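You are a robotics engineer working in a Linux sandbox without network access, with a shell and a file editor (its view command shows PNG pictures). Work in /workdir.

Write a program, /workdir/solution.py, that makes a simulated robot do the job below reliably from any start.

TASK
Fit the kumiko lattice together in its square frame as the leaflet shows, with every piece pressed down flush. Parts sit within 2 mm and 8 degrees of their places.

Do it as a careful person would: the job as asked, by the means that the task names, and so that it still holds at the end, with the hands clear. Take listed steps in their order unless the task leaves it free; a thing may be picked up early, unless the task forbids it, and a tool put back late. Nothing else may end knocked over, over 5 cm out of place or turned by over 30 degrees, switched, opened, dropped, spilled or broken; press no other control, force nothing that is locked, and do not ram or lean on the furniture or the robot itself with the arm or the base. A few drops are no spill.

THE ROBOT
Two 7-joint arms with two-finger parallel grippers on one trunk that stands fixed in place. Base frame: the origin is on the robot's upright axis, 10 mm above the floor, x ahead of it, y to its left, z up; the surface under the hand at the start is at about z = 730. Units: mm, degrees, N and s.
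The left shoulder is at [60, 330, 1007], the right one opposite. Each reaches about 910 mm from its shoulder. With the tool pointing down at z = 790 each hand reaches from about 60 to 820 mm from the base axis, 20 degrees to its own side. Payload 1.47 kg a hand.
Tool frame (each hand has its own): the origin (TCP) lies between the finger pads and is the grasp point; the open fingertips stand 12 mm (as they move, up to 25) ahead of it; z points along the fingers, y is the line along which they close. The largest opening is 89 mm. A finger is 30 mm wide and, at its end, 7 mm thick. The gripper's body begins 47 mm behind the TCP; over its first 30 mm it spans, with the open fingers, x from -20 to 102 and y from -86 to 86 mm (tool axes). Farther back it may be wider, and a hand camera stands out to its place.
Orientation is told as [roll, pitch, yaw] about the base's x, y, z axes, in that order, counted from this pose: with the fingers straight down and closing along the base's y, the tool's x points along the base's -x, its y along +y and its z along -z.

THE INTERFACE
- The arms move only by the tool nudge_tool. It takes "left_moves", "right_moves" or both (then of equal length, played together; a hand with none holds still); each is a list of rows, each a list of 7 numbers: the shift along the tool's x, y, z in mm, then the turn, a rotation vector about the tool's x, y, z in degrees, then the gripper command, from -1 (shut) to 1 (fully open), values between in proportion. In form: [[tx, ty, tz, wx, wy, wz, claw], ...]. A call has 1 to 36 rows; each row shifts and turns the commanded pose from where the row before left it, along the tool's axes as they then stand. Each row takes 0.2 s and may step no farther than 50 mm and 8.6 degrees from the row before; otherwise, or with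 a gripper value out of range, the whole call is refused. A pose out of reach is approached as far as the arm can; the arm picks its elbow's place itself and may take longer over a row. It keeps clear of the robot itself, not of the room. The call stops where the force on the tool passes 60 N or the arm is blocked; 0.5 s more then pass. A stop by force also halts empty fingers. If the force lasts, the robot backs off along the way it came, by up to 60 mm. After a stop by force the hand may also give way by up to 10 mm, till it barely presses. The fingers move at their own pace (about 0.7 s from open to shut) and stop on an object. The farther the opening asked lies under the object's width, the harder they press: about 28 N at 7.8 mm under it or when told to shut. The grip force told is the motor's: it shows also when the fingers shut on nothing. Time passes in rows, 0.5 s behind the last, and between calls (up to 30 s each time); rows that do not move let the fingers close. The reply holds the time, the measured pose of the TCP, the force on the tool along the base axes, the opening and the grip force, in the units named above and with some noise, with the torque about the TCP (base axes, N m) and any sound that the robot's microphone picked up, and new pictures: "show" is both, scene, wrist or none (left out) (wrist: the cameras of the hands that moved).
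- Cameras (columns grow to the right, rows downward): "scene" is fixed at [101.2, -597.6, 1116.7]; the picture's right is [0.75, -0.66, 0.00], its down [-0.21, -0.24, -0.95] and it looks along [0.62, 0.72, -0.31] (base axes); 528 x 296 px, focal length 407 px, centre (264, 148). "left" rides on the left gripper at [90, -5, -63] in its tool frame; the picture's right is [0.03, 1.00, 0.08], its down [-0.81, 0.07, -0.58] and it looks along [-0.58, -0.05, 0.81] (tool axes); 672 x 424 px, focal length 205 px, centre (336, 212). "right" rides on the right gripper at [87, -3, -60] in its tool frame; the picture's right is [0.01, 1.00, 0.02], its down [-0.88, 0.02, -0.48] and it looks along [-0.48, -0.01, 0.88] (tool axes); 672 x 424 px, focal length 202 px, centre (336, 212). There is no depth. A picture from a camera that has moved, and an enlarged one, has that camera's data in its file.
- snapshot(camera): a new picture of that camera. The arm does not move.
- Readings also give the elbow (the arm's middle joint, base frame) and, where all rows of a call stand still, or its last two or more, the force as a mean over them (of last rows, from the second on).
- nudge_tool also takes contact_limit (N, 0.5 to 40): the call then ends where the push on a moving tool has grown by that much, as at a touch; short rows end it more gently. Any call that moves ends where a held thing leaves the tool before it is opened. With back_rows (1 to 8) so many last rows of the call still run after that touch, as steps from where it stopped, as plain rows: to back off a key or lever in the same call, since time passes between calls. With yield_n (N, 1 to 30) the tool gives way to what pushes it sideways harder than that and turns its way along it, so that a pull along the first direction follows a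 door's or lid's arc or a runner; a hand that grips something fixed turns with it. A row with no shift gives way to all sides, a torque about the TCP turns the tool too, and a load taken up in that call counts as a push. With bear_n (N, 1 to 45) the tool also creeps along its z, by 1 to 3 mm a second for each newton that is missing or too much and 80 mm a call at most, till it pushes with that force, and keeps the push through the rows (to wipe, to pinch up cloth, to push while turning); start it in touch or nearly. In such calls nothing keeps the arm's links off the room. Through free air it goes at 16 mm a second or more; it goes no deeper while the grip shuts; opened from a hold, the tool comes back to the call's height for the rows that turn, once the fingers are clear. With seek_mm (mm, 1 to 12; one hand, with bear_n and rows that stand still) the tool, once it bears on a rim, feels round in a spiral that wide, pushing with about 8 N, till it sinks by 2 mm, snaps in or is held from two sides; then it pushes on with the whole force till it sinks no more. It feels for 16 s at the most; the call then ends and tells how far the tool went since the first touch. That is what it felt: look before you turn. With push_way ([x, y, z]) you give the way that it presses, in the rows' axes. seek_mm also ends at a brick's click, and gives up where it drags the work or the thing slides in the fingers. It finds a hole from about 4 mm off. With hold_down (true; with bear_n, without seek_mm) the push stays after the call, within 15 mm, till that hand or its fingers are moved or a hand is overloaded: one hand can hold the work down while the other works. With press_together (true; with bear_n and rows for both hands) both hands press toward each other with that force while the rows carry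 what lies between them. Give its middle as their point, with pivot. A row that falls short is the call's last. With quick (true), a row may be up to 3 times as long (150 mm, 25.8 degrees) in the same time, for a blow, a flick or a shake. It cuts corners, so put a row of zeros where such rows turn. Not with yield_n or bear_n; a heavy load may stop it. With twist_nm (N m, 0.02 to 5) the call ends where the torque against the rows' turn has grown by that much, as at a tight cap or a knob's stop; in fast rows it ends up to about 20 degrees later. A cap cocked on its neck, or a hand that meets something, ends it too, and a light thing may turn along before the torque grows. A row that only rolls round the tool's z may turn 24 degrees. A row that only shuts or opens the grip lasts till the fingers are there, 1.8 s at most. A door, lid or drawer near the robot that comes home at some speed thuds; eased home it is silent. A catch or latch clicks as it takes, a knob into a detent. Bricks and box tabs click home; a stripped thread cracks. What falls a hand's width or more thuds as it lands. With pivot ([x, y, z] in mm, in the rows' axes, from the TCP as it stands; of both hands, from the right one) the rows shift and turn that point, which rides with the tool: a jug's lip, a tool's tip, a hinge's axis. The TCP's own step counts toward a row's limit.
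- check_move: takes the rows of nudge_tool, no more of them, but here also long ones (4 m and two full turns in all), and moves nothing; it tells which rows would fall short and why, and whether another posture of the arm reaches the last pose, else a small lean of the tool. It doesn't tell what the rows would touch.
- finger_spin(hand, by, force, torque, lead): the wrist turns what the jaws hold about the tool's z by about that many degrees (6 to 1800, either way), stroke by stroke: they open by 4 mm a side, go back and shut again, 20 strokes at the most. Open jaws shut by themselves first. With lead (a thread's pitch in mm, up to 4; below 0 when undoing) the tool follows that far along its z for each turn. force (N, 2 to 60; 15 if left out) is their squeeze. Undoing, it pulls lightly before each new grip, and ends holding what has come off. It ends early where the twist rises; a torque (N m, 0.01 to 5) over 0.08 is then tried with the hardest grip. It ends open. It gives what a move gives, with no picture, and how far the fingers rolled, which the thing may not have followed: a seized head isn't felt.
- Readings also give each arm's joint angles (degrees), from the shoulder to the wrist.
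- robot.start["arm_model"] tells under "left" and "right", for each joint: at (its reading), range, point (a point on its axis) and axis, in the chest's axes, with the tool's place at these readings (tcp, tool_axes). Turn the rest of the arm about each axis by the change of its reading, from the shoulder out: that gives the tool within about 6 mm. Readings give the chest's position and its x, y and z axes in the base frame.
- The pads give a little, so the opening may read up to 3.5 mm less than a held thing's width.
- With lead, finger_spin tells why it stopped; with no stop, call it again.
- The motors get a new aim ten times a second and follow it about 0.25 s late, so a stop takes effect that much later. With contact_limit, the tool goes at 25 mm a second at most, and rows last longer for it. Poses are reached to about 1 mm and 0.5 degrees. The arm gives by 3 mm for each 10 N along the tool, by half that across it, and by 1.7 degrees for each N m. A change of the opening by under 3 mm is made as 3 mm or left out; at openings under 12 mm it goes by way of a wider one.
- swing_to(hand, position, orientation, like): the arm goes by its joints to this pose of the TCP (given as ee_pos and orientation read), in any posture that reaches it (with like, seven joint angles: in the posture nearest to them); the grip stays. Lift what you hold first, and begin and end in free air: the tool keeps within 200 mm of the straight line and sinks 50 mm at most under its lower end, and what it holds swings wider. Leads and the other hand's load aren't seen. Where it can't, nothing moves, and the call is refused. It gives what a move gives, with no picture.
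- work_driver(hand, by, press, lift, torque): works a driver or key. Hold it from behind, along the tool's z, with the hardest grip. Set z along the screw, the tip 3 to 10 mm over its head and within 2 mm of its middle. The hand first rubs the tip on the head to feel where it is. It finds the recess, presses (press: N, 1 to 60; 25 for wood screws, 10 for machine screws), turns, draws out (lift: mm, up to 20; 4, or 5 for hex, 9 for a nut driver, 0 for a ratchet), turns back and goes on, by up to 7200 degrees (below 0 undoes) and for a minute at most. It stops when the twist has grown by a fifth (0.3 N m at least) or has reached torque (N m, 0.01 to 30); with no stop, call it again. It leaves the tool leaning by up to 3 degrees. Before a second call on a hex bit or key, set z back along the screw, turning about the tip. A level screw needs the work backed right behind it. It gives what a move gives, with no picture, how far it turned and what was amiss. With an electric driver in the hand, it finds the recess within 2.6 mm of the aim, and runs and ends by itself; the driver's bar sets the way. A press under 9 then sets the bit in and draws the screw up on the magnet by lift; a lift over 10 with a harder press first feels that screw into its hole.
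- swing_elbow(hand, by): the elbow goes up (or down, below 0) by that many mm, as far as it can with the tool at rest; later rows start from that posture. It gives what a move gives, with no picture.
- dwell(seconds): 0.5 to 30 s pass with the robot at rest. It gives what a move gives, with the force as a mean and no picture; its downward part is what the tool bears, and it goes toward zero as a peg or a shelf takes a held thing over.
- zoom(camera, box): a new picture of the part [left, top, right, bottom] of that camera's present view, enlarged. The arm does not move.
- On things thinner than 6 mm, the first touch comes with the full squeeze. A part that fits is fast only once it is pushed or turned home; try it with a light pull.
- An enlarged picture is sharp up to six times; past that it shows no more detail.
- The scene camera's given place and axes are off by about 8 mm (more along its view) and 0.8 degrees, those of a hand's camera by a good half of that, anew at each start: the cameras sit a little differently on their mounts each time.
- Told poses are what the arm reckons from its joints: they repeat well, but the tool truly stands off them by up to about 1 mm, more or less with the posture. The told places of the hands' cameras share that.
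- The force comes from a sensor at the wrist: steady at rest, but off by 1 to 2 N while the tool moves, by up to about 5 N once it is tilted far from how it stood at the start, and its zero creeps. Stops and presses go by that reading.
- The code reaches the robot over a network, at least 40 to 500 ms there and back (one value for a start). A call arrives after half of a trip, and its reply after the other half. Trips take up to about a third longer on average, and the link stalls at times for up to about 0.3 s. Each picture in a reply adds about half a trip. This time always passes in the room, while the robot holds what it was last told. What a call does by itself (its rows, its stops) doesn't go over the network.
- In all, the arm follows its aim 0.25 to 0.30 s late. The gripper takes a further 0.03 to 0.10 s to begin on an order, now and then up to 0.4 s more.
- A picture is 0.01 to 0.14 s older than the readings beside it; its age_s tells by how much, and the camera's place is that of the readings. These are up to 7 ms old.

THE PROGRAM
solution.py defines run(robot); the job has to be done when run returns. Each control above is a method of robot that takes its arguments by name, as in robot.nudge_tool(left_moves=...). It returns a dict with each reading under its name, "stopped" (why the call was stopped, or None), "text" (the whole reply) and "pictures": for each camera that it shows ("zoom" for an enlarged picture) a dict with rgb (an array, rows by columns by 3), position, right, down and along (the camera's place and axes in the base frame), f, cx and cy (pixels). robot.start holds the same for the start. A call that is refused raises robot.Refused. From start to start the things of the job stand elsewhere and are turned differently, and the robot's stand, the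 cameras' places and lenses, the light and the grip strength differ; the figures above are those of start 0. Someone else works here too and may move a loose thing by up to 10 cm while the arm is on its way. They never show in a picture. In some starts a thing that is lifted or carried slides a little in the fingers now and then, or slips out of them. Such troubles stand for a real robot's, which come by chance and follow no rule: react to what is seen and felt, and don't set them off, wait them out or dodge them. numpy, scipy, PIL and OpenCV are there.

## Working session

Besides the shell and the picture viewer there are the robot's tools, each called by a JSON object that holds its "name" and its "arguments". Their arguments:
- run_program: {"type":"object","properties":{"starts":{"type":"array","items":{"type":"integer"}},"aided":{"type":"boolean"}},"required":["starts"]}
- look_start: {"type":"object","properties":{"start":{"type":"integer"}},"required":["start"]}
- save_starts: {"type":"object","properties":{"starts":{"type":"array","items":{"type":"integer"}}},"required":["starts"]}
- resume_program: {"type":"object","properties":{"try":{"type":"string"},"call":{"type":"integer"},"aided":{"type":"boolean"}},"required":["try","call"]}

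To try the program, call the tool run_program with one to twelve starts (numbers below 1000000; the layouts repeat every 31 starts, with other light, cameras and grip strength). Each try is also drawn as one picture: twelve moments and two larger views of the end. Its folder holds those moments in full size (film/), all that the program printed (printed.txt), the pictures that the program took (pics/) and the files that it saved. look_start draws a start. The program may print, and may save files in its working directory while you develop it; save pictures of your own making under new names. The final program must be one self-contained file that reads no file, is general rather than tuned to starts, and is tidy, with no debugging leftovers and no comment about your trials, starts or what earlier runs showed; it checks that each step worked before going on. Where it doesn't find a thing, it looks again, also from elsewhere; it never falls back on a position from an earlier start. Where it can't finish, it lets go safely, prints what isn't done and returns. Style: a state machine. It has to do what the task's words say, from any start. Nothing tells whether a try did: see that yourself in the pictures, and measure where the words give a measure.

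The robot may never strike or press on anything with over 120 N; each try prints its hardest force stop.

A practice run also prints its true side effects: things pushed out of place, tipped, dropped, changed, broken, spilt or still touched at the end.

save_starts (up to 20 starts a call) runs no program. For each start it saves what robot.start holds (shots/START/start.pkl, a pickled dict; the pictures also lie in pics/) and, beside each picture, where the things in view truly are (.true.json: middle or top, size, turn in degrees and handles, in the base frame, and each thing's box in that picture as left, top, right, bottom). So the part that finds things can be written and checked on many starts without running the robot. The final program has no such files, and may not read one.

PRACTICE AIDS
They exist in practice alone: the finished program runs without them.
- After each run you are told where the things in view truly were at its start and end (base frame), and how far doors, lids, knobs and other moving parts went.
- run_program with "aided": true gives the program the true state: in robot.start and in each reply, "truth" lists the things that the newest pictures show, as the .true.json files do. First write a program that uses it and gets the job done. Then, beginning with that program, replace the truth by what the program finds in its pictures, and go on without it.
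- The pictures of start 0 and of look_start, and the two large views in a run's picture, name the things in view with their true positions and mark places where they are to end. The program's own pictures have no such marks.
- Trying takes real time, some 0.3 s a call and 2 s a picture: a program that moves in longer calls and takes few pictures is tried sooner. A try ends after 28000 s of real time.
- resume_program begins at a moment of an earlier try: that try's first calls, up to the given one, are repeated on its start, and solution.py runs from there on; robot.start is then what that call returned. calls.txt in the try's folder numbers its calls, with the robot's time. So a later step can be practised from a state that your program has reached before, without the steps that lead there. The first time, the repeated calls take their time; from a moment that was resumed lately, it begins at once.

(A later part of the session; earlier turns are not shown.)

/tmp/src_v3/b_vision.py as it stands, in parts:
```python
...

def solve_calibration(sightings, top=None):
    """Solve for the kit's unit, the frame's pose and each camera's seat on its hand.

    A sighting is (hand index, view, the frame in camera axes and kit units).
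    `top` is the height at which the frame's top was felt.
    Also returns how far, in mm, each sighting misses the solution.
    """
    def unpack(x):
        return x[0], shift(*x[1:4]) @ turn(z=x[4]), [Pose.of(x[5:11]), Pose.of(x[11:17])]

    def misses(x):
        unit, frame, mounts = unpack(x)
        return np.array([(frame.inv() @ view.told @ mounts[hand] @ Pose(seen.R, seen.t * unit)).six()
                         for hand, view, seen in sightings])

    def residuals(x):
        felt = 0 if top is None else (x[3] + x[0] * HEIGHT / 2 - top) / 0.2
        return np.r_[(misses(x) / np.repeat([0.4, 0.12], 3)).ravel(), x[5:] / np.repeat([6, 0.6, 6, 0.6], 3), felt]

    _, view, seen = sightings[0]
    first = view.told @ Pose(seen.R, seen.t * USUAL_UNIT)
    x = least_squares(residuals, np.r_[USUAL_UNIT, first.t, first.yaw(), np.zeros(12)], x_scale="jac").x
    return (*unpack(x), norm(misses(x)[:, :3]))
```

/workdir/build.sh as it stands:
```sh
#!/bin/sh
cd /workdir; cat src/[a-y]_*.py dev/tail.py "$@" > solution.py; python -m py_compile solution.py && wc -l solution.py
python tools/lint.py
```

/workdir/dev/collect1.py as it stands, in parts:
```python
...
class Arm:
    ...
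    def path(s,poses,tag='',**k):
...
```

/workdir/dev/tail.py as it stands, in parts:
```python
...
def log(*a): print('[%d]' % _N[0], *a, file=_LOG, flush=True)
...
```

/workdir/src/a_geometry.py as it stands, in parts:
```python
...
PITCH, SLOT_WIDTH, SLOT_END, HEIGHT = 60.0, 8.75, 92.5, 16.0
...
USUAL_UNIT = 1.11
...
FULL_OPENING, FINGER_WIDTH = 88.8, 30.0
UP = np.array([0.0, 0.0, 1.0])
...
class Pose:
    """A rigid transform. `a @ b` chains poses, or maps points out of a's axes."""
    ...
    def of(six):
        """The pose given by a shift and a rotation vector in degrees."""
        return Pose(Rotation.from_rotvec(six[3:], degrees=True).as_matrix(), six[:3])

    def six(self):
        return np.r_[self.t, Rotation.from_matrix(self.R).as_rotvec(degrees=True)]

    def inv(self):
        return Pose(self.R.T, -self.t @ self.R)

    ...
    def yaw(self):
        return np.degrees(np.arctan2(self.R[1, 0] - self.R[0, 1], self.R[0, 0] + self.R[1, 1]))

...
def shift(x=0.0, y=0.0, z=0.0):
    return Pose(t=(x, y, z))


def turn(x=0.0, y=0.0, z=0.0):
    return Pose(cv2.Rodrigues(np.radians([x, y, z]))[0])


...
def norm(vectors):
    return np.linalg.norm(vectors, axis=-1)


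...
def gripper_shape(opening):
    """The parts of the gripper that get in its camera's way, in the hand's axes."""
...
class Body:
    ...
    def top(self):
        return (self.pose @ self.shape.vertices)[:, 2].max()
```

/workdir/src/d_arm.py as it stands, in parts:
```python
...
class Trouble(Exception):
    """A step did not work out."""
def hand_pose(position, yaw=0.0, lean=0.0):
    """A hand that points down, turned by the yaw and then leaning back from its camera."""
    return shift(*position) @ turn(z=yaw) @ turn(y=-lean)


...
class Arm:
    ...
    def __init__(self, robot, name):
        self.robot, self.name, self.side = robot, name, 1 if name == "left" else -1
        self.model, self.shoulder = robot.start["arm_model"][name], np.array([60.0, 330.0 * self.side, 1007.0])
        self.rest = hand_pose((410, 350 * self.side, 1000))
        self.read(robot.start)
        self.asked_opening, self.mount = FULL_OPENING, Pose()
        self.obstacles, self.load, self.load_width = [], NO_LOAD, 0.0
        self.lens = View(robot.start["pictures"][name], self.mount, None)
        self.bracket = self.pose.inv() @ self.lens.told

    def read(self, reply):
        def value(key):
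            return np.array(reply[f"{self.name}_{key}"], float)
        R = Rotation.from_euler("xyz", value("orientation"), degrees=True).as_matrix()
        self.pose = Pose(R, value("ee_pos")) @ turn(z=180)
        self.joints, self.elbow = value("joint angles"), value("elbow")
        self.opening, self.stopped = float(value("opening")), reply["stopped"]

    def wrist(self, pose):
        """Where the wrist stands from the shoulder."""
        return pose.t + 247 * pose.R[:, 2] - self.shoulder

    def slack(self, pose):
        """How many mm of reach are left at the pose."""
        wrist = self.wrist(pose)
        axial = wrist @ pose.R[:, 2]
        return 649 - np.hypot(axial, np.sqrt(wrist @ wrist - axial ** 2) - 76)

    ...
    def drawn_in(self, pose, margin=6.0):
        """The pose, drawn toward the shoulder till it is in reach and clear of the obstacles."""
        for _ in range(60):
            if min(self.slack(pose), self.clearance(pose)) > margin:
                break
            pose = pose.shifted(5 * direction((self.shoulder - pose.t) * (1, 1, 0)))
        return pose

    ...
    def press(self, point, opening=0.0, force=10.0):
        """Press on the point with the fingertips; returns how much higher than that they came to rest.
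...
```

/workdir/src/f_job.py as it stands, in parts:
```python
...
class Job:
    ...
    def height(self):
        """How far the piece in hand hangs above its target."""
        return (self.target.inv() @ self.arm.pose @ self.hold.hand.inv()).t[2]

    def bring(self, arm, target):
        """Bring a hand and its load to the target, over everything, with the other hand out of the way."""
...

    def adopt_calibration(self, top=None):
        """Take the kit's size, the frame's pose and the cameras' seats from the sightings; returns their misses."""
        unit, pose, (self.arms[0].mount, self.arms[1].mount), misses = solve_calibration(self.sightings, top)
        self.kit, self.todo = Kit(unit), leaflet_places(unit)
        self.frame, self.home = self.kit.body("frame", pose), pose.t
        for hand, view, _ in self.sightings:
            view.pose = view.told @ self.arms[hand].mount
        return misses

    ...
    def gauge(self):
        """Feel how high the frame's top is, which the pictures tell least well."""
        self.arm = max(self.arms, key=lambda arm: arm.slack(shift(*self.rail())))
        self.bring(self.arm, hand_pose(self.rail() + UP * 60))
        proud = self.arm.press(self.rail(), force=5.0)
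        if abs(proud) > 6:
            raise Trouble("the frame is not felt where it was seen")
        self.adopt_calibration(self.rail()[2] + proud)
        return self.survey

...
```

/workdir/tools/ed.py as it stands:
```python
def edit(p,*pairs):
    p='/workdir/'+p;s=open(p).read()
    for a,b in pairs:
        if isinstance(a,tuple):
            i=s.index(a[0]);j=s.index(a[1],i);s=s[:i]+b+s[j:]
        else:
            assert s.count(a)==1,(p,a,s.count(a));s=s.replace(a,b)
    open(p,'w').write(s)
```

```bash
cd /workdir; d=$(ls -d runs/040*327); grep -n "STATE gauge" -A14 $d/log.txt | cut -c1-230; grep -n "RES press" -B3 $d/log.txt | grep -v "STATE" | cut -c1-150 | awk 'NR<60'; grep -n "cal" $d/log.txt | head; sed -n 80,140p dev/tail.py
```

```text
37:[24] STATE gauge None
38-[25]   . r nudge 13  t 76.6 [568.0, -32.5, 847.8] [0.0, 0.0, -179.8] F [0.4, 0.1, 0.1] M [-0.01, 0.07, 0.0] op 88.9 g 0.1 q [25, 30, 7, 97, -4, 54, 33] ey-244  
39-[26]   . r nudge 2  t 78.5 [568.0, -32.5, 847.9] [0.0, 0.0, -179.8] F [0.4, 0.2, 0.1] M [-0.02, 0.05, 0.01] op 0.0 g 23.0 q [25, 30, 7, 97, -4, 54, 33] ey-244  
40-[27]   . r nudge 6  t 80.7 [567.9, -31.5, 831.3] [0.0, 0.0, -179.8] F [-0.1, 0.1, -0.1] M [-0.01, -0.02, 0.0] op 0.0 g 22.9 q [25, 31, 7, 97, -4, 52, 33] ey-242  
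41-[28]   . r nudge 10 {'contact_limit': 2.5} t 83.8 [568.3, -31.2, 811.6] [0.0, 0.0, -179.8] F [-0.3, 0.1, 0.7] M [-0.04, -0.01, 0.0] op 0.0 g 22.9 q [25, 33, 7, 98, -5, 49, 33] ey-239 S 10 (right hand): TOUCH;  
42-[29]   . r nudge 6 {'bear_n': 5.0, 'push_way': [0.0, -0.0, 1.0]} t 86.0 [568.4, -31.0, 811.6] [-0.1, 0.3, -179.8] F [0.4, 0.4, 4.1] M [-0.08, -0.01, -0.01] op 0.0 g 22.7 q [25, 33, 6, 98, -5, 49, 33] ey-239  
43-[30]   . r nudge 3  t 87.5 [567.7, -31.9, 823.4] [-0.1, 0.4, -179.8] F [0.2, 0.0, -0.2] M [0.0, 0.03, 0.01] op 0.0 g 22.2 q [25, 32, 7, 98, -5, 50, 33] ey-241  
44-[31]   . r nudge 1  t 88.7 [568.3, -30.6, 826.6] [-0.1, 0.4, -179.8] F [0.2, -0.1, -0.4] M [0.01, 0.03, 0.0] op 0.0 g 23.0 q [25, 32, 7, 98, -5, 50, 33] ey-240  
45-[31] RES press -0.2
46-[31] cal 227.89391208496886 [672.19 -36.3  778.41   0.     0.    -2.51] [0.94 0.29 0.65 0.79 1.08 1.41 0.9  1.78]
47-[31] STATE survey None
48-[32]   . r nudge 11  t 91.9 [520.1, -219.5, 980.5] [0.0, -0.4, -179.9] F [0.2, -0.1, -0.3] M [0.01, 0.02, 0.01] op 0.0 g 22.3 q [12, 0, 2, 114, 0, 66, 13] ey-316  
49-[33]   . r swing 0  t 93.5 [409.1, -350.6, 1000.3] [0.1, 0.0, 179.9] F [0.5, -0.1, -0.2] M [0.01, 0.09, 0.0] op 0.0 g 22.6 q [-3, -25, 0, 135, 0, 69, -3] ey-326  
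50-[34]   . r nudge 11  t 97.3 [522.6, -145.2, 998.6] [-0.1, 20.1, 179.9] F [0.1, 0.0, -0.3] M [-0.01, 0.0, 0.01] op 88.9 g 0.1 q [4, -9, 20, 127, -7, 43, 29] ey-311  
51-[36]   . r nudge 9  t 100.7 [702.2, -145.6, 997.6] [-0.1, 19.9, 179.9] F [0.3, 0.1, -0.3] M [-0.02, 0.02, 0.0] op 88.9 g 0.1 q [4, 25, 17, 86, -17, 52, 27] ey-302  
42-[29]   . r nudge 6 {'bear_n': 5.0, 'push_way': [0.0, -0.0, 1.0]} t 86.0 [568.4, -31.0, 811.6] [-0.1, 0.3, -179.8] F [0.4, 0.4, 4.1] M [-0.08, -0.01
43-[30]   . r nudge 3  t 87.5 [567.7, -31.9, 823.4] [-0.1, 0.4, -179.8] F [0.2, 0.0, -0.2] M [0.0, 0.03, 0.01] op 0.0 g 22.2 q [25, 32, 7, 98, -5, 50,
44-[31]   . r nudge 1  t 88.7 [568.3, -30.6, 826.6] [-0.1, 0.4, -179.8] F [0.2, -0.1, -0.4] M [0.01, 0.03, 0.0] op 0.0 g 23.0 q [25, 32, 7, 98, -5, 50
45:[31] RES press -0.2
--
117-[100]   . l nudge 6 {'bear_n': 10.0, 'push_way': [-0.3040330609254903, 0.004988101059430435, 0.9526484224057152]} t 286.0 [710.6, -103.4, 810.6] [
118-[101]   . l nudge 3  t 287.6 [709.1, -103.6, 816.1] [-0.2, 18.0, 131.7] F [-0.2, -0.3, 0.2] M [0.06, 0.01, 0.01] op 0.0 g 22.9 q [17, 71, 40, 45, 
119-[102]   . l nudge 2  t 288.9 [711.5, -103.4, 826.1] [-0.2, 18.1, 131.7] F [-0.1, -0.3, 0.6] M [0.08, 0.04, 0.0] op 0.0 g 22.7 q [17, 71, 40, 43, -
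120:[102] RES press -4.7
--
123-[105]   . l nudge 6 {'bear_n': 10.0, 'push_way': [-0.10973431109104528, 9.797039726409933e-18, 0.9939609554551798]} t 296.7 [720.2, 4.5, 808.6] [-
124-[106]   . l nudge 3  t 298.3 [719.7, 4.7, 814.7] [-0.4, 6.1, 131.6] F [-0.1, -0.2, 0.6] M [0.03, 0.01, -0.01] op 0.0 g 23.0 q [12, 68, 37, 44, -34
125-[107]   . l nudge 2  t 299.6 [719.7, 4.8, 824.3] [-0.4, 6.1, 131.6] F [-0.4, -0.2, 0.8] M [0.04, -0.04, 0.0] op 0.0 g 23.0 q [12, 68, 37, 43, -34,
126:[107] RES press -4.7
--
169-[132]   . l nudge 6 {'bear_n': 10.0, 'push_way': [-0.10279253678724681, -0.0017360830423535473, 0.9947013020985307]} t 353.4 [638.3, -107.4, 808.6
170-[133]   . l nudge 3  t 355.0 [637.7, -106.6, 816.0] [-0.3, 6.0, 86.6] F [-0.5, -0.1, 0.6] M [0.03, -0.06, -0.01] op 0.0 g 22.7 q [28, 64, 18, 46, 
171-[134]   . l nudge 2  t 356.4 [637.9, -107.9, 823.3] [-0.3, 5.9, 86.6] F [-0.6, -0.5, 0.7] M [0.07, -0.07, 0.0] op 0.0 g 22.5 q [28, 64, 18, 45, -1
172:[134] RES press -4.1
--
175-[137]   . l nudge 6 {'bear_n': 10.0, 'push_way': [0.005235963831419579, -2.0244810850602735e-19, 0.9999862922474267]} t 364.0 [644.5, 16.8, 807.3]
176-[138]   . l nudge 3  t 365.6 [643.6, 17.5, 815.8] [-0.2, -0.1, 86.4] F [-0.2, -0.1, 0.6] M [0.01, -0.02, 0.0] op 0.0 g 22.4 q [17, 48, 17, 73, -14
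177-[139]   . l nudge 2  t 366.9 [644.5, 16.3, 822.6] [-0.2, -0.1, 86.4] F [-0.4, 0.1, 0.6] M [-0.01, -0.03, 0.0] op 0.0 g 22.2 q [17, 48, 17, 72, -14
178:[139] RES press -4.1
--
216-[160]   . l nudge 6 {'bear_n': 10.0, 'push_way': [-4.300947883991245e-19, -0.003490651415223732, 0.9999939076577904]} t 410.5 [621.0, -2.3, 807.2]
217-[161]   . l nudge 3  t 412.1 [620.2, -1.7, 815.0] [-0.2, 0.0, 177.1] F [-0.3, 0.1, 0.8] M [-0.02, -0.03, 0.0] op 0.0 g 21.5 q [30, 45, 1, 77, -1, 
218-[162]   . l nudge 2  t 413.4 [621.0, -3.2, 823.1] [-0.1, 0.1, 177.1] F [-0.3, -0.1, 1.0] M [0.02, -0.04, 0.0] op 0.0 g 21.2 q [30, 44, 1, 76, -1, 
219:[162] RES press -4.3
--
222-[165]   . l nudge 6 {'bear_n': 10.0, 'push_way': [-0.2113247964553886, 0.003411818174651963, 0.9774099395339868]} t 421.9 [739.7, -13.4, 809.7] [-
223-[166]   . l nudge 3  t 423.5 [738.4, -12.9, 815.6] [-0.2, 12.1, 131.8] F [-0.1, -0.1, 1.1] M [0.06, 0.02, 0.0] op 0.0 g 21.1 q [22, 66, 10, 44, -6
224-[167]   . l nudge 2  t 425.1 [740.4, -13.9, 825.5] [-0.2, 12.2, 131.7] F [-0.2, -0.2, 0.9] M [0.06, 0.01, 0.01] op 0.0 g 21.2 q [22, 66, 10, 41, -
225:[167] RES press -4.4
--
267-[190]   . l nudge 6 {'bear_n': 10.0, 'push_way': [-2.1732054849381716e-19, -0.001745328365898309, 0.9999984769132877]} t 481.1 [618.1, -67.7, 807.
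268-[191]   . l nudge 3  t 482.6 [617.4, -66.8, 814.8] [0.4, 0.1, 177.0] F [-0.1, -0.2, 0.9] M [0.03, 0.0, 0.01] op 0.0 g 21.1 q [33, 53, 4, 63, -3, 6
269-[192]   . l nudge 2  t 484.0 [618.0, -68.2, 822.8] [0.4, 0.2, 177.0] F [-0.2, -0.1, 0.9] M [0.01, -0.01, 0.01] op 0.0 g 21.7 q [33, 53, 4, 62, -3,
270:[192] RES press -4.6
--
273-[195]   . l nudge 6 {'bear_n': 10.0, 'push_way': [-0.40673664307580026, 5.3380521628585506e-17, 0.9135454576426009]} t 491.9 [734.4, -73.0, 811.1]
274-[196]   . l nudge 3  t 493.6 [733.3, -72.5, 816.7] [0.2, 24.2, 177.0] F [0.4, -0.3, 0.9] M [0.09, 0.14, 0.04] op 0.0 g 21.4 q [36, 62, -5, 54, -12
275-[197]   . l nudge 2  t 494.9 [734.3, -72.8, 826.2] [0.2, 24.2, 177.0] F [0.4, -0.2, 0.9] M [0.06, 0.12, 0.02] op 0.0 g 21.9 q [36, 62, -5, 53, -11
276:[197] RES press -4.5
--
316-[220]   . r nudge 6 {'bear_n': 10.0, 'push_way': [-0.20961856290382175, 3.776667082662397e-17, 0.9777832367586063]} t 543.1 [733.9, 18.4, 815.2] [
317-[221]   . r nudge 3  t 544.7 [733.2, 18.3, 820.2] [0.0, 12.0, -138.0] F [1.0, 0.1, -0.3] M [-0.02, 0.14, 0.02] op 0.0 g 19.9 q [27, 63, -1, 47, 4,
318-[222]   . r nudge 2  t 546.0 [734.4, 17.8, 830.8] [0.1, 12.1, -138.0] F [1.1, 0.4, 0.0] M [-0.07, 0.16, 0.0] op 0.0 g 20.3 q [27, 63, -1, 46, 4, 6
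319:[222] RES press -0.1
--
322-[225]   . r nudge 6 {'bear_n': 10.0, 'push_way': [-0.4035452963523901, 1.8260424228690637e-17, 0.9149596678498247]} t 553.6 [762.6, 44.5, 816.5] [
323-[226]   . r nudge 3  t 555.4 [760.8, 44.4, 820.8] [0.1, 24.2, -138.0] F [1.0, 0.5, 0.0] M [-0.08, 0.13, 0.01] op 0.0 g 19.9 q [26, 63, 2, 53, 7, 4
324-[227]   . r nudge 2  t 556.7 [762.5, 44.3, 831.7] [0.1, 24.2, -138.0] F [0.9, 0.4, -0.2] M [-0.05, 0.11, 0.02] op 0.0 g 20.6 q [26, 62, 2, 52, 7, 
325:[227] RES press -0.3
--
363-[248]   . r nudge 6 {'bear_n': 10.0, 'push_way': [0.0017453283658983086, -0.0017453257076118665, 0.9999969538288951]} t 597.7 [721.7, -90.2, 812.1
364-[249]   . r nudge 3  t 599.3 [721.4, -90.5, 819.5] [0.3, 0.0, 132.3] F [0.9, 0.2, -0.3] M [-0.03, 0.13, 0.0] op 0.0 g 20.2 q [27, 61, -16, 49, 15,
365-[250]   . r nudge 2  t 600.6 [721.1, -90.6, 827.1] [-0.3, 0.3, 132.3] F [0.9, 0.4, -0.2] M [-0.05, 0.13, 0.0] op 0.0 g 20.1 q [28, 59, -16, 51, 15
366:[250] RES press -0.5
4:[2] STATE calibrate None
36:[24] cal 227.8277859715487 [672.15 -36.28 778.61   0.     0.    -2.51] [0.94 0.3  0.63 0.83 1.06 1.41 0.89 1.78]
46:[31] cal 227.89391208496886 [672.19 -36.3  778.41   0.     0.    -2.51] [0.94 0.29 0.65 0.79 1.08 1.41 0.9  1.78]
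_G = globals()
_after(Job, 'adopt_calibration', lambda r, s, *a: log('cal', s.kit.unit * 206, s.frame.pose.six(), r))
_after(_G, 'best_pieces', _found)
_after(_G, 'find_leaflet', lambda r, v, m: log('leaflet', (shift(-m.half[0]) @ m.pose.inv() @ r.pose).six(), 'mat', m.pose.six(), m.half))
_after(_G, 'refit', lambda r, v, p, o: p is _CUR[1].plan.piece and log('RES seen %.2f' % r))
_after(_G, 'feeling_round', lambda r, s, radius: log('RES wiggle', radius, 'from %.1f' % _CUR[1].height()))
_after(_G, 'fit_piece', lambda r, v, p, *a: _CUR[0] == 'inspect' and log('RES inspect', (_CUR[1].seated(_CUR[1].place).pose.inv() @ p.pose).six(), '%.2f' % r))
_after(_G, 'colour_share', lambda r, *a: _SH.append(r))
_after(_G, 'find_strays', lambda r, *a: [log('NOTE stray', p.kind, p.stance, p.pose.t.round(), 'tilt %.0f' % p.pose.tilt(), 'r %.2f' % (x + STRAY_DISCOUNT)) for x, p in r])
_after(Arm, 'press', lambda r, *a: log('RES press %.1f' % r))
_run = run
def run(robot):
    try: _run(_Spy(robot))
    finally: log('END real %.0f' % (_tm.time() - _T0))
_after(Arm, 'free_run', lambda r, s, poses: r < len(poses) and log('NOTE halt', r, len(poses), 'elbow gap %.0f' % s.obstacles[1].distance(s.elbow[None])[0]))
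```

```bash
cd /workdir; cat src/b_vision.py | sed -n 1,172p
```

```text
# ------------------------------------------------------------------ vision

def sample(image, pixels, outside=None):
    """The image's values between its pixels; past its border, `outside` or else the border's own."""
    flat = pixels.astype(np.float32).reshape(len(pixels), -1, 2)
    border = cv2.BORDER_REPLICATE if outside is None else cv2.BORDER_CONSTANT
    values = cv2.remap(image, flat, None, cv2.INTER_LINEAR, borderMode=border, borderValue=(outside or 0,) * 3)
    return values.reshape(pixels.shape[:-1] + image.shape[2:])


def chroma(linear):
    """Redness and blueness of linear colours, as log ratios to green."""
    logs = np.log(linear + 0.002)
    return logs[..., ::2] - logs[..., 1:2]


class View:
    """A hand camera's picture, with the camera's pose and the gripper in front of it."""

    def __init__(self, picture, mount, gripper):
        self.image = cv2.GaussianBlur((picture["rgb"].astype(np.float32) / 255) ** 2.2, (0, 0), 0.8)
        axes = np.array([picture[name] for name in ("right", "down", "along")]).T
        self.told = Pose(Rotation.from_matrix(axes).as_matrix(), picture["position"])
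        self.pose, self.gripper = self.told @ mount, gripper
        self.focal, self.centre = picture["f"], np.array([picture["cx"], picture["cy"]]) - 0.5
        self.size, self.grey = np.array(self.image.shape[1::-1]), np.full(3, 0.5 * self.image.mean())

    def project(self, points):
        local = self.pose.inv() @ points
        return local[..., :2] / np.maximum(local[..., 2:], 1.0) * self.focal + self.centre

    def sees(self, points, bodies=()):
        pixels = self.project(points)
        seen = ((pixels > 4) & (pixels < self.size - 5)).all(1)
        for body in (self.gripper, *bodies):
            into = body.pose.inv()
            seen[seen] = ~body.shape.hides(into @ points[seen], into @ self.pose.t)
        return seen

    def mask(self, bodies):
        mask = np.zeros(self.image.shape[:2], np.uint8)
        for body in bodies:
            for corners in body.shape.corners:
                pixels = self.project(body.pose @ corners).clip(-9999, 9999)
                cv2.fillConvexPoly(mask, cv2.convexHull(pixels.round().astype(np.int32)), 1)
        return mask > 0

    def colours_at(self, points, hidden_by=()):
        """The linear colours at a grid of points; NaN where they are out of sight."""
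        image = self.image.copy()
        image[self.mask([self.gripper, *hidden_by])] = np.nan
        return sample(image, self.project(points), np.nan)


def visible_edges(view, body, bodies):
    """Points, directions and weights of the body's edges that stand free in the view."""
    point, along, a, b = (body.shape.edges @ body.pose.R.T).transpose(1, 0, 2)
    point = point + body.pose.t
    to_eye = direction(view.pose.t - point)
    facing = np.sort([dot(a, to_eye), dot(b, to_eye)], 0)
    crease = facing[0] > 0
    keep = (facing[1] > 0) & ~(crease & ((dot(a, b) > 0.9) | (facing[0] < 0.07)))
    keep[keep] = view.sees((point + 0.15 * (a + b))[keep], bodies)
    for other in bodies:
        if other is not body:
            into = other.pose.inv()
            for probe in (point + 1.3 * a - 0.8 * b, point + 1.3 * b - 0.8 * a):
                keep[keep] = ~other.shape.contains(into @ probe[keep])
    return point[keep], along[keep], np.where(crease, 0.5, 1.0)[keep]


def edge_candidates(view, pixels, across, reach):
    """Offsets along `across` and strengths (0 to 1) of the picture's edges near the pixels."""
    offsets = np.arange(-reach - 1.5, reach + 1.6, 0.5)
    along = across[:, None, ::-1] * (1, -1)
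    line = pixels[:, None] + offsets[:, None] * across[:, None]
    rows = np.array([sample(view.image, line + k * along) for k in (-1.5, 0, 1.5)])
    profile = rows.mean(0)
    slope = norm(profile[:, 4:] - profile[:, :-4])
    before, here, after = slope[:, :-2], slope[:, 1:-1], slope[:, 2:]
    place = offsets[3:-3] + (0.25 * (before - after) / np.minimum(before - 2 * here + after, -1e-9)).clip(-1, 1)
    tone = 255 * rows ** (1 / 2.2)
    contrast = norm((tone[:, :, 6:] - tone[:, :, :-6]).mean(0)) - norm(tone[2] - tone[0])[:, 3:-3]
    contrast = np.where((here >= before) & (here > after), (contrast - 2).clip(0), 0)
    best = np.argsort(-contrast, 1)[:, :4]
    contrast = np.take_along_axis(contrast, best, 1)
    return np.take_along_axis(place, best, 1), contrast / (contrast + 10)


def fit(views, group, others, spread, slop=0.15, axes=None):
    """Move the bodies of `group`, as one, till their edges lie on edges in the views.

    `spread` is how far off they may be: shift and turn in `axes`, or else in the first body's.
    `slop` is by how many mm the views may disagree with each other.
    Returns the share of their visible edges that the pictures bear out.
    """
    spread, total = np.array(spread, float), np.zeros(6)
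    scatter = np.random.default_rng(0).normal(size=(96, 6)) * (np.arange(96) > 0)[:, None]
    support, pivot = 0.0, group[0].pose.inv() @ (axes or group[0].pose)
    for doubt in (1.0, 0.5, 0.0):
        anchor, found = group[0].pose @ pivot, []
        for view, body in itertools.product(views, group):
            point, along, weight = visible_edges(view, body, [*group, *others])
            if not len(point):
                continue
            pixels = view.project(point)
            across = direction(view.project(point + 0.1 * along) - pixels)[:, ::-1] * (1, -1)
            rate = np.stack([dot(view.project(point + 0.01 * axis) - pixels, across) for axis in anchor.R.T], 1) / 0.01
            jacobian = np.c_[rate, np.radians(np.cross(anchor.inv() @ point, rate))] * spread
            noise = np.hypot(0.5, slop * norm(rate))[:, None]
            reach = min(45, 3 + round(2.5 * doubt * np.percentile(norm(jacobian), 75)))
            place, strength = edge_candidates(view, pixels, across, reach)
            found.append((jacobian / noise, place / noise, strength, weight))
        if not found:
            return 0.0
        jacobian, place, strength, weight = (np.concatenate(part).astype(np.float32) for part in zip(*found))
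        steps = scatter * doubt if doubt else scatter[:1]
        products = (jacobian[:, :, None] * jacobian[:, None]).reshape(-1, 36)
        for blur in (0.5, 0.4, 0.3, 0.2, 0.15, 0.1, 0.05, 0, 0, 0):
            width = np.hypot(1 + 2 * blur, blur * doubt * norm(jacobian))[:, None]
            miss = (place - (steps.astype(np.float32) @ jacobian.T)[..., None]) / width
            agreement = strength * np.exp(-0.5 * np.minimum(miss ** 2, 50))
            pull = 0.2 * agreement * weight[:, None] / width ** 2
            normal = (pull.sum(2) @ products).reshape(-1, 6, 6) + np.eye(6)
            steps = np.linalg.solve(normal, (dot(pull, place) @ jacobian - total)[..., None])[..., 0]
        score = agreement.max(2) @ weight
        best = np.argmax(0.3 * score - 0.5 * norm(steps + total) ** 2)
        total += steps[best]
        move = anchor @ Pose.of(steps[best] * spread) @ anchor.inv()
        for body in group:
            body.pose = move @ body.pose
        support = float(score[best] / weight.sum())
    return support


class Grid:
    """A top view's raster: rows run along the base's x, columns along its y."""

    def __init__(self, low, high, step):
        self.low, self.step = np.array(low, float), step
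        self.xy = np.stack(np.meshgrid(*(np.arange(a, b, step) for a, b in zip(low, high)), indexing="ij"), -1)

    def at_height(self, z):
        return np.dstack([self.xy, np.full(self.xy.shape[:2], z)])

    def paint(self, image, points, value):
        cells = ((points[:, :2] - self.low) / self.step * 16).round().astype(np.int32)
        cv2.fillConvexPoly(image, cv2.convexHull(cells[:, ::-1].copy()), value, cv2.LINE_AA, 4)


def spot_frame(view, unit, heights):
    """The frame's rough pose, at one of these heights, from its blue floor inside a brown rail."""
    grid, best = Grid((330, -420), (1000, 420), 3.0), (-np.inf, None)
    patch = Grid((-150, -150), (151, 151), 3.0).xy / unit
    for z in heights:
        colour = chroma(view.colours_at(grid.at_height(z)))
        blueness = colour[..., 1] - colour[..., 0]
        blueness = np.nan_to_num(np.tanh(blueness))
        for yaw in range(-45, 45, 3):
            radius = abs(turned(patch, -yaw)).max(-1)
            floor, rail = radius < FRAME_IN - 4, (radius > FRAME_IN) & (radius < FRAME_OUT)
            rim, around = floor & (radius > FRAME_IN - 24), (radius > FRAME_OUT + 2) & (radius < FRAME_OUT + 12)
            kernel = sum(gain * zone / zone.sum() for gain, zone in ((1, floor), (1, rim), (1, around), (-3, rail)))
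            score = cv2.filter2D(blueness, -1, kernel, borderType=cv2.BORDER_CONSTANT)
            if score.max() > best[0]:
                x, y = grid.xy.reshape(-1, 2)[score.argmax()]
                best = score.max(), shift(x, y, z) @ turn(z=yaw)
    return best[1]
```

```bash
cd /workdir; cat > /tmp/rail.py <<'EOF'
import glob,re,numpy as np,sys
sys.path.insert(0,'/workdir')
out=[]
for d in sorted(glob.glob('/workdir/runs/037*')+glob.glob('/workdir/runs/040*')+glob.glob('/workdir/runs/041*')):
    L=[l for l in open(d+'/log.txt') if '] cal ' in l]
    f=[float(x) for x in re.findall(r'-?\d+\.?\d*',L[-1])][1:]
    u=f[0]/206;c=np.array(f[1:4]);yaw=np.radians(f[6])
    r=c+u*np.array([-94.6*np.cos(yaw),-94.6*np.sin(yaw),8])+[0,0,24]
    s=[]
    for side in (1,-1):
        for dz in (0,36):
            w=r+[0,0,247+dz]-np.array([60,330*side,1007])
            s.append(649-np.hypot(w[2],np.hypot(w[0],w[1])-76))
    print(d[-3:],c.round(),f[6],np.round(s),len(L),'max miss %.2f'%max(f[7:]))
EOF
python3 /tmp/rail.py
```

```text
310 [691.  75. 761.] -0.15 [147. 143.  66.  63.] 2 max miss 0.64
311 [662.  -2. 764.] -7.79 [138. 134. 123. 119.] 2 max miss 0.52
312 [606. -26. 765.] -2.58 [154. 150. 180. 176.] 2 max miss 0.46
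313 [641. -27. 775.] 0.39 [123. 118. 153. 149.] 2 max miss 0.81
314 [644. -76. 774.] -0.67 [101.  96. 185. 180.] 2 max miss 0.39
315 [670.  -6. 763.] 0.87 [114. 111. 122. 119.] 2 max miss 1.08
316 [661.  -1. 777.] -1.08 [133. 128. 132. 127.] 2 max miss 0.36
317 [683. 106. 767.] 7.58 [160. 155.  62.  58.] 2 max miss 0.72
318 [675. -14. 761.] -7.48 [109. 106. 110. 107.] 2 max miss 0.55
319 [682. -31. 772.] 2.05 [ 94.  90. 131. 127.] 2 max miss 0.32
320 [714. -76. 761.] -6.52 [ 54.  51. 119. 116.] 2 max miss 0.98
321 [700.  70. 759.] -1.71 [130. 127.  54.  51.] 2 max miss 0.58
322 [707. -40. 763.] -4.86 [ 77.  74. 110. 106.] 2 max miss 0.50
323 [709. -43. 759.] 1.44 [ 58.  55. 104. 101.] 2 max miss 1.16
324 [ 704. -108.  764.] -3.21 [ 27.  24. 132. 129.] 2 max miss 0.53
325 [685. -45. 766.] 2.55 [ 75.  72. 127. 123.] 2 max miss 0.59
326 [673. -70. 774.] -3.5 [ 86.  82. 156. 151.] 2 max miss 1.04
327 [672. -36. 778.] -2.51 [ 99.  95. 134. 129.] 2 max miss 1.78
328 [681. -32. 773.] 5.85 [ 85.  81. 130. 126.] 2 max miss 0.72
329 [673.  -2. 764.] -0.82 [121. 117. 121. 118.] 2 max miss 0.49
330 [699. -47. 772.] -10.0 [ 76.  72. 106. 102.] 2 max miss 0.38
331 [624.  33. 758.] -8.35 [178. 175. 124. 120.] 2 max miss 0.48
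332 [687.  14. 773.] -9.59 [114. 110.  83.  79.] 2 max miss 0.79
333 [639.  -4. 764.] 1.52 [148. 144. 156. 152.] 2 max miss 0.73
334 [ 669. -169.  772.] -11.21 [ 32.  28. 190. 185.] 2 max miss 0.51
335 [643.  -0. 773.] 8.81 [133. 128. 152. 147.] 2 max miss 1.15
336 [687.  51. 769.] -5.1 [137. 133.  73.  69.] 2 max miss 0.46
337 [690. -71. 777.] 1.68 [ 61.  57. 139. 134.] 2 max miss 0.47
338 [686.   6. 766.] -7.25 [121. 117. 100.  96.] 2 max miss 0.75
339 [694.  73. 762.] 4.48 [132. 128.  63.  60.] 2 max miss 0.63
340 [581. -24. 776.] -6.45 [182. 177. 197. 192.] 2 max miss 0.86
350 [682. -31. 772.] 2.05 [ 94.  90. 132. 127.] 2 max miss 0.27
```

```bash
cd /workdir; cp -r src /tmp/src_v4; grep -n "\.pose = \|\.pose, .* = \|\.told" src/*.py | grep -v "piece.pose =\|body.pose =" | cut -c1-170; grep -n "View(" src/*.py dev/end.py dev/lib.py dev/resume.py dev/mkresume.py | cut -c1-200; cat dev/end.py
```

```text
src/a_geometry.py:221:        self.kind, self.shape, self.pose, self.stance = kind, shape, pose, stance
src/b_vision.py:25:        self.told = Pose(Rotation.from_matrix(axes).as_matrix(), picture["position"])
src/b_vision.py:26:        self.pose, self.gripper = self.told @ mount, gripper
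src/b_vision.py:185:        return np.array([(frame.inv() @ view.told @ mounts[hand] @ Pose(seen.R, seen.t * unit)).six()
src/b_vision.py:193:    first = view.told @ Pose(seen.R, seen.t * USUAL_UNIT)
src/c_survey.py:25:        self.pose, self.half, self.level, self.leaflet = pose, half, pose.t[2], None
src/c_survey.py:229:        piece.pose, rating = tilted.pose, tilted_rating
src/d_arm.py:50:        self.bracket = self.pose.inv() @ self.lens.told
src/d_arm.py:56:        self.pose = Pose(R, value("ee_pos")) @ turn(z=180)
src/d_arm.py:248:            self.lens.pose = self.pose @ self.bracket @ self.mount
src/e_plan.py:257:            member.pose = member.pose.shifted(way)
src/e_plan.py:260:            member.pose = home
src/f_job.py:140:            view.pose = view.told @ self.arms[hand].mount
src/f_job.py:146:        self.frame.pose = shift(*pose.t[:2], level) @ turn(z=before.yaw() + wrap(pose.yaw() - before.yaw(), 90))
src/f_job.py:149:            self.frame.pose = before
src/d_arm.py:49:        self.lens = View(robot.start["pictures"][name], self.mount, None)
src/d_arm.py:253:        return View(picture, self.mount, Body("gripper", gripper_shape(self.opening), self.pose))
dev/lib.py:21:def recview(r,mount=Pose()): return View(r['pic'],mount,Body('gripper',gripper_shape(r['open']),Pose(r['R'],r['p'])))
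dev/lib.py:42:    pic=dict(r['pic'],rgb=cv2.imread(r['file'])[:,:,::-1]);v=View(pic,Pose.of(r['mount']),Body('gripper',gripper_shape(r['open']),Pose.of(r['pose'])));v.n=r['n'];return v
# end.py BATCH.. : last hand picture + the leaflet (scene camera), per start; works on clean builds
import sys,glob,cv2,numpy as np
ims=[]
for b in sys.argv[1:]:
  for d in sorted(glob.glob(f'/workdir/runs/{b}*')):
    f=max(glob.glob(d+'/pics/*zoom.png'),key=lambda f:int(f.split('/')[-1].split('_')[0]));im=cv2.imread(f);h,w=im.shape[:2]
    im=cv2.resize(im[:,w//2-h//2:w//2+h//2],(300,300),interpolation=cv2.INTER_AREA);cv2.putText(im,d.split('start')[1],(3,16),0,.6,(0,255,255),2)
    s=cv2.imread(sorted(glob.glob(d+'/film/*.png'))[0]);h,w=s.shape[:2]
    s=cv2.resize(s[int(.15*h):int(.8*h),int(.5*w):int(.5*w+.75*h)],(300,260),interpolation=cv2.INTER_CUBIC)
    ims.append(np.vstack([im,s]))
while len(ims)%6: ims.append(ims[0]*0)
cv2.imwrite('/workdir/view/a.png',np.vstack([np.hstack(ims[i:i+6]) for i in range(0,len(ims),6)]))
```

```bash
cd /workdir; cat > /tmp/e1.py <<'EOF'
import sys; sys.path.insert(0,'tools')
from ed import edit
edit('src/b_vision.py',
('def __init__(self, picture, mount, gripper):','def __init__(self, picture, mount, gripper, datum=Pose()):'),
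('self.pose, self.gripper = self.told @ mount, gripper','self.pose, self.gripper = datum @ self.told @ mount, gripper'))
s=open('src/b_vision.py').read()
i=s.index('def solve_calibration')
s=s[:i]+'''def solve_calibration(sightings, tops=()):
    """Solve for the kit's unit, the frame's pose, each camera's seat on its hand and each arm's datum.

    A sighting is (hand index, view, the frame in camera axes and kit units).
    `tops` are the heights, as the two arms tell them, at which they felt the frame's top.
    Also returns how far, in mm, each sighting misses the solution.
    """
    def unpack(x):
        mounts, datums = [Pose.of(x[5:11]), Pose.of(x[11:17])], [shift(z=x[17]), shift(z=x[18])]
        return x[0], shift(*x[1:4]) @ turn(z=x[4]), mounts, datums

    def misses(x):
        unit, frame, mounts, datums = unpack(x)
        return np.array([(frame.inv() @ datums[hand] @ view.told @ mounts[hand] @ Pose(seen.R, seen.t * unit)).six()
                         for hand, view, seen in sightings])

    def residuals(x):
        felt = [(x[3] + x[0] * HEIGHT / 2 - top - lift) / 0.2 for top, lift in zip(tops, x[17:])]
        spreads = np.r_[np.repeat([6, 0.6, 6, 0.6], 3), 1.5, 1.5]
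        return np.r_[(misses(x) / np.repeat([0.4, 0.12], 3)).ravel(), x[5:] / spreads, felt]

    _, view, seen = sightings[0]
    first = view.told @ Pose(seen.R, seen.t * USUAL_UNIT)
    x = least_squares(residuals, np.r_[USUAL_UNIT, first.t, first.yaw(), np.zeros(14)], x_scale="jac").x
    return (*unpack(x), norm(misses(x)[:, :3]))
'''
open('src/b_vision.py','w').write(s)
edit('src/d_arm.py',
('''        self.asked_opening, self.mount = FULL_OPENING, Pose()
''','''        self.asked_opening = FULL_OPENING
        # What puts the told poses right: the camera's, on its hand, and the whole arm's, in height.
        self.mount, self.datum = Pose(), Pose()
'''),
('self.bracket = self.pose.inv() @ self.lens.told','self.bracket = self.told.inv() @ self.lens.told'),
('self.pose = Pose(R, value("ee_pos")) @ turn(z=180)','self.told = Pose(R, value("ee_pos")) @ turn(z=180)'),
('''    def wrist(self, pose):''','''    @property
    def pose(self):
        return self.datum @ self.told

    def wrist(self, pose):'''),
('gripper_shape(self.opening), self.pose))','gripper_shape(self.opening), self.pose), self.datum)'))
edit('src/f_job.py',
('''    def adopt_calibration(self, top=None):
        """Take the kit's size, the frame's pose and the cameras' seats from the sightings; returns their misses."""
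        unit, pose, (self.arms[0].mount, self.arms[1].mount), misses = solve_calibration(self.sightings, top)
''','''    def adopt_calibration(self, tops=()):
        """Take the kit's size, the frame's pose and the arms' corrections from the sightings; returns their misses."""
        unit, pose, mounts, datums, misses = solve_calibration(self.sightings, tops)
'''),
('''        for hand, view, _ in self.sightings:
            view.pose = view.told @ self.arms[hand].mount
''','''        for arm, mount, datum in zip(self.arms, mounts, datums):
            arm.mount, arm.datum = mount, datum
        for hand, view, _ in self.sightings:
            view.pose = datums[hand] @ view.told @ mounts[hand]
'''),
('''        """Feel how high the frame's top is, which the pictures tell least well."""
        self.arm = max(self.arms, key=lambda arm: arm.slack(shift(*self.rail())))
        self.bring(self.arm, hand_pose(self.rail() + UP * 60))
        proud = self.arm.press(self.rail(), force=5.0)
        if abs(proud) > 6:
            raise Trouble("the frame is not felt where it was seen")
        self.adopt_calibration(self.rail()[2] + proud)
''','''        """Feel with each hand how high the frame's top is: the pictures tell that least well, and the arms differ."""
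        rail, tops = self.rail(), []
        for arm in self.arms:
            self.arm = arm
            self.bring(arm, arm.drawn_in(hand_pose(rail + UP * 60)))
            proud = arm.press(rail, force=5.0)
            if abs(proud) > 9:
                raise Trouble("the frame is not felt where it was seen")
            tops.append(rail[2] + proud - arm.datum.t[2])
        self.adopt_calibration(tops)
'''))
edit('dev/tail.py',("s.frame.pose.six(), r))","s.frame.pose.six(), r, 'datums', [round(float(a.datum.t[2]), 2) for a in s.arms]))"))
EOF
python3 /tmp/e1.py; ./build.sh; awk 'length>120' src/*.py; sed -n 1,75p src/a_geometry.py
```

```text
1940 solution.py
LINT ok
"""Fit the kumiko lattice together in its frame.

The hand cameras are calibrated on the empty frame and the loose pieces are
surveyed. Each piece is then fetched, lined up over its place by eye, let in by
touch and pressed flush, in the leaflet's order. Job is the state machine.
"""
import contextlib
import functools
import itertools
from collections import Counter, namedtuple

import cv2
import numpy as np
from scipy.optimize import least_squares
from scipy.spatial.transform import Rotation

# The kit's proportions, in kit units. The size of a unit is measured on the frame.
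FRAME_OUT, FRAME_IN, FRAME_SIDE, FRAME_HEIGHT = 103.0, 86.16, 22.5, 26.0
PITCH, SLOT_WIDTH, SLOT_END, HEIGHT = 60.0, 8.75, 92.5, 16.0
BAR_LENGTH, BAR_WIDTH, BAR_NOTCH = 183.76, 8.04, 8.65
CROSS_LENGTH, CROSS_WIDTH, CROSS_NOTCH = 71.83, 6.1, 6.9
DIAMOND_OUT, DIAMOND_IN = (25.6, 7.15), (21.25, 5.32)
RING_OUT, RING_IN = 25.4, 20.0
USUAL_UNIT = 1.11

# The mat under the kit, the leaflet behind it, and the table, which ends at a wall on the left; in mm.
MAT_SIZE, MAT_THICKNESS, LEAFLET_SIZE, TABLE_LENGTH = (330.0, 730.0), 9.0, 426.0, 1200.0

# The gripper, in mm.
FULL_OPENING, FINGER_WIDTH = 88.8, 30.0

UP = np.array([0.0, 0.0, 1.0])


# ---------------------------------------------------------------- geometry

class Pose:
    """A rigid transform. `a @ b` chains poses, or maps points out of a's axes."""

    def __init__(self, R=np.eye(3), t=(0, 0, 0)):
        self.R, self.t = np.asarray(R, float), np.asarray(t, float)

    def __matmul__(self, other):
        if isinstance(other, Pose):
            R = self.R @ other.R
            orthonormal = 1.5 * R - 0.5 * R @ R.T @ R
            return Pose(orthonormal, self.R @ other.t + self.t)
        return np.asarray(other) @ self.R.T + self.t

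    @staticmethod
    def of(six):
        """The pose given by a shift and a rotation vector in degrees."""
        return Pose(Rotation.from_rotvec(six[3:], degrees=True).as_matrix(), six[:3])

    def six(self):
        return np.r_[self.t, Rotation.from_matrix(self.R).as_rotvec(degrees=True)]

    def inv(self):
        return Pose(self.R.T, -self.t @ self.R)

    def shifted(self, by):
        return Pose(self.R, self.t + by)

    def yaw(self):
        return np.degrees(np.arctan2(self.R[1, 0] - self.R[0, 1], self.R[0, 0] + self.R[1, 1]))

    def tilt(self):
        return np.degrees(np.arccos(np.clip(self.R[2, 2], -1, 1)))


def shift(x=0.0, y=0.0, z=0.0):
    return Pose(t=(x, y, z))


def turn(x=0.0, y=0.0, z=0.0):
```

```bash
cd /workdir; python3 - <<'EOF'
import sys; sys.path.insert(0,'tools')
from ed import edit
edit('src/f_job.py',('''        rail, tops = self.rail(), []
        for arm in self.arms:
            self.arm = arm
''','''        rail, tops = self.rail(), {}
        for arm in reversed(self.arms):
            self.arm = arm
'''),('''            tops.append(rail[2] + proud - arm.datum.t[2])
        self.adopt_calibration(tops)
''','''            tops[arm] = rail[2] + proud - arm.datum.t[2]
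        self.adopt_calibration([tops[arm] for arm in self.arms])
'''))
EOF
./build.sh
```

```text
1940 solution.py
LINT ok
```

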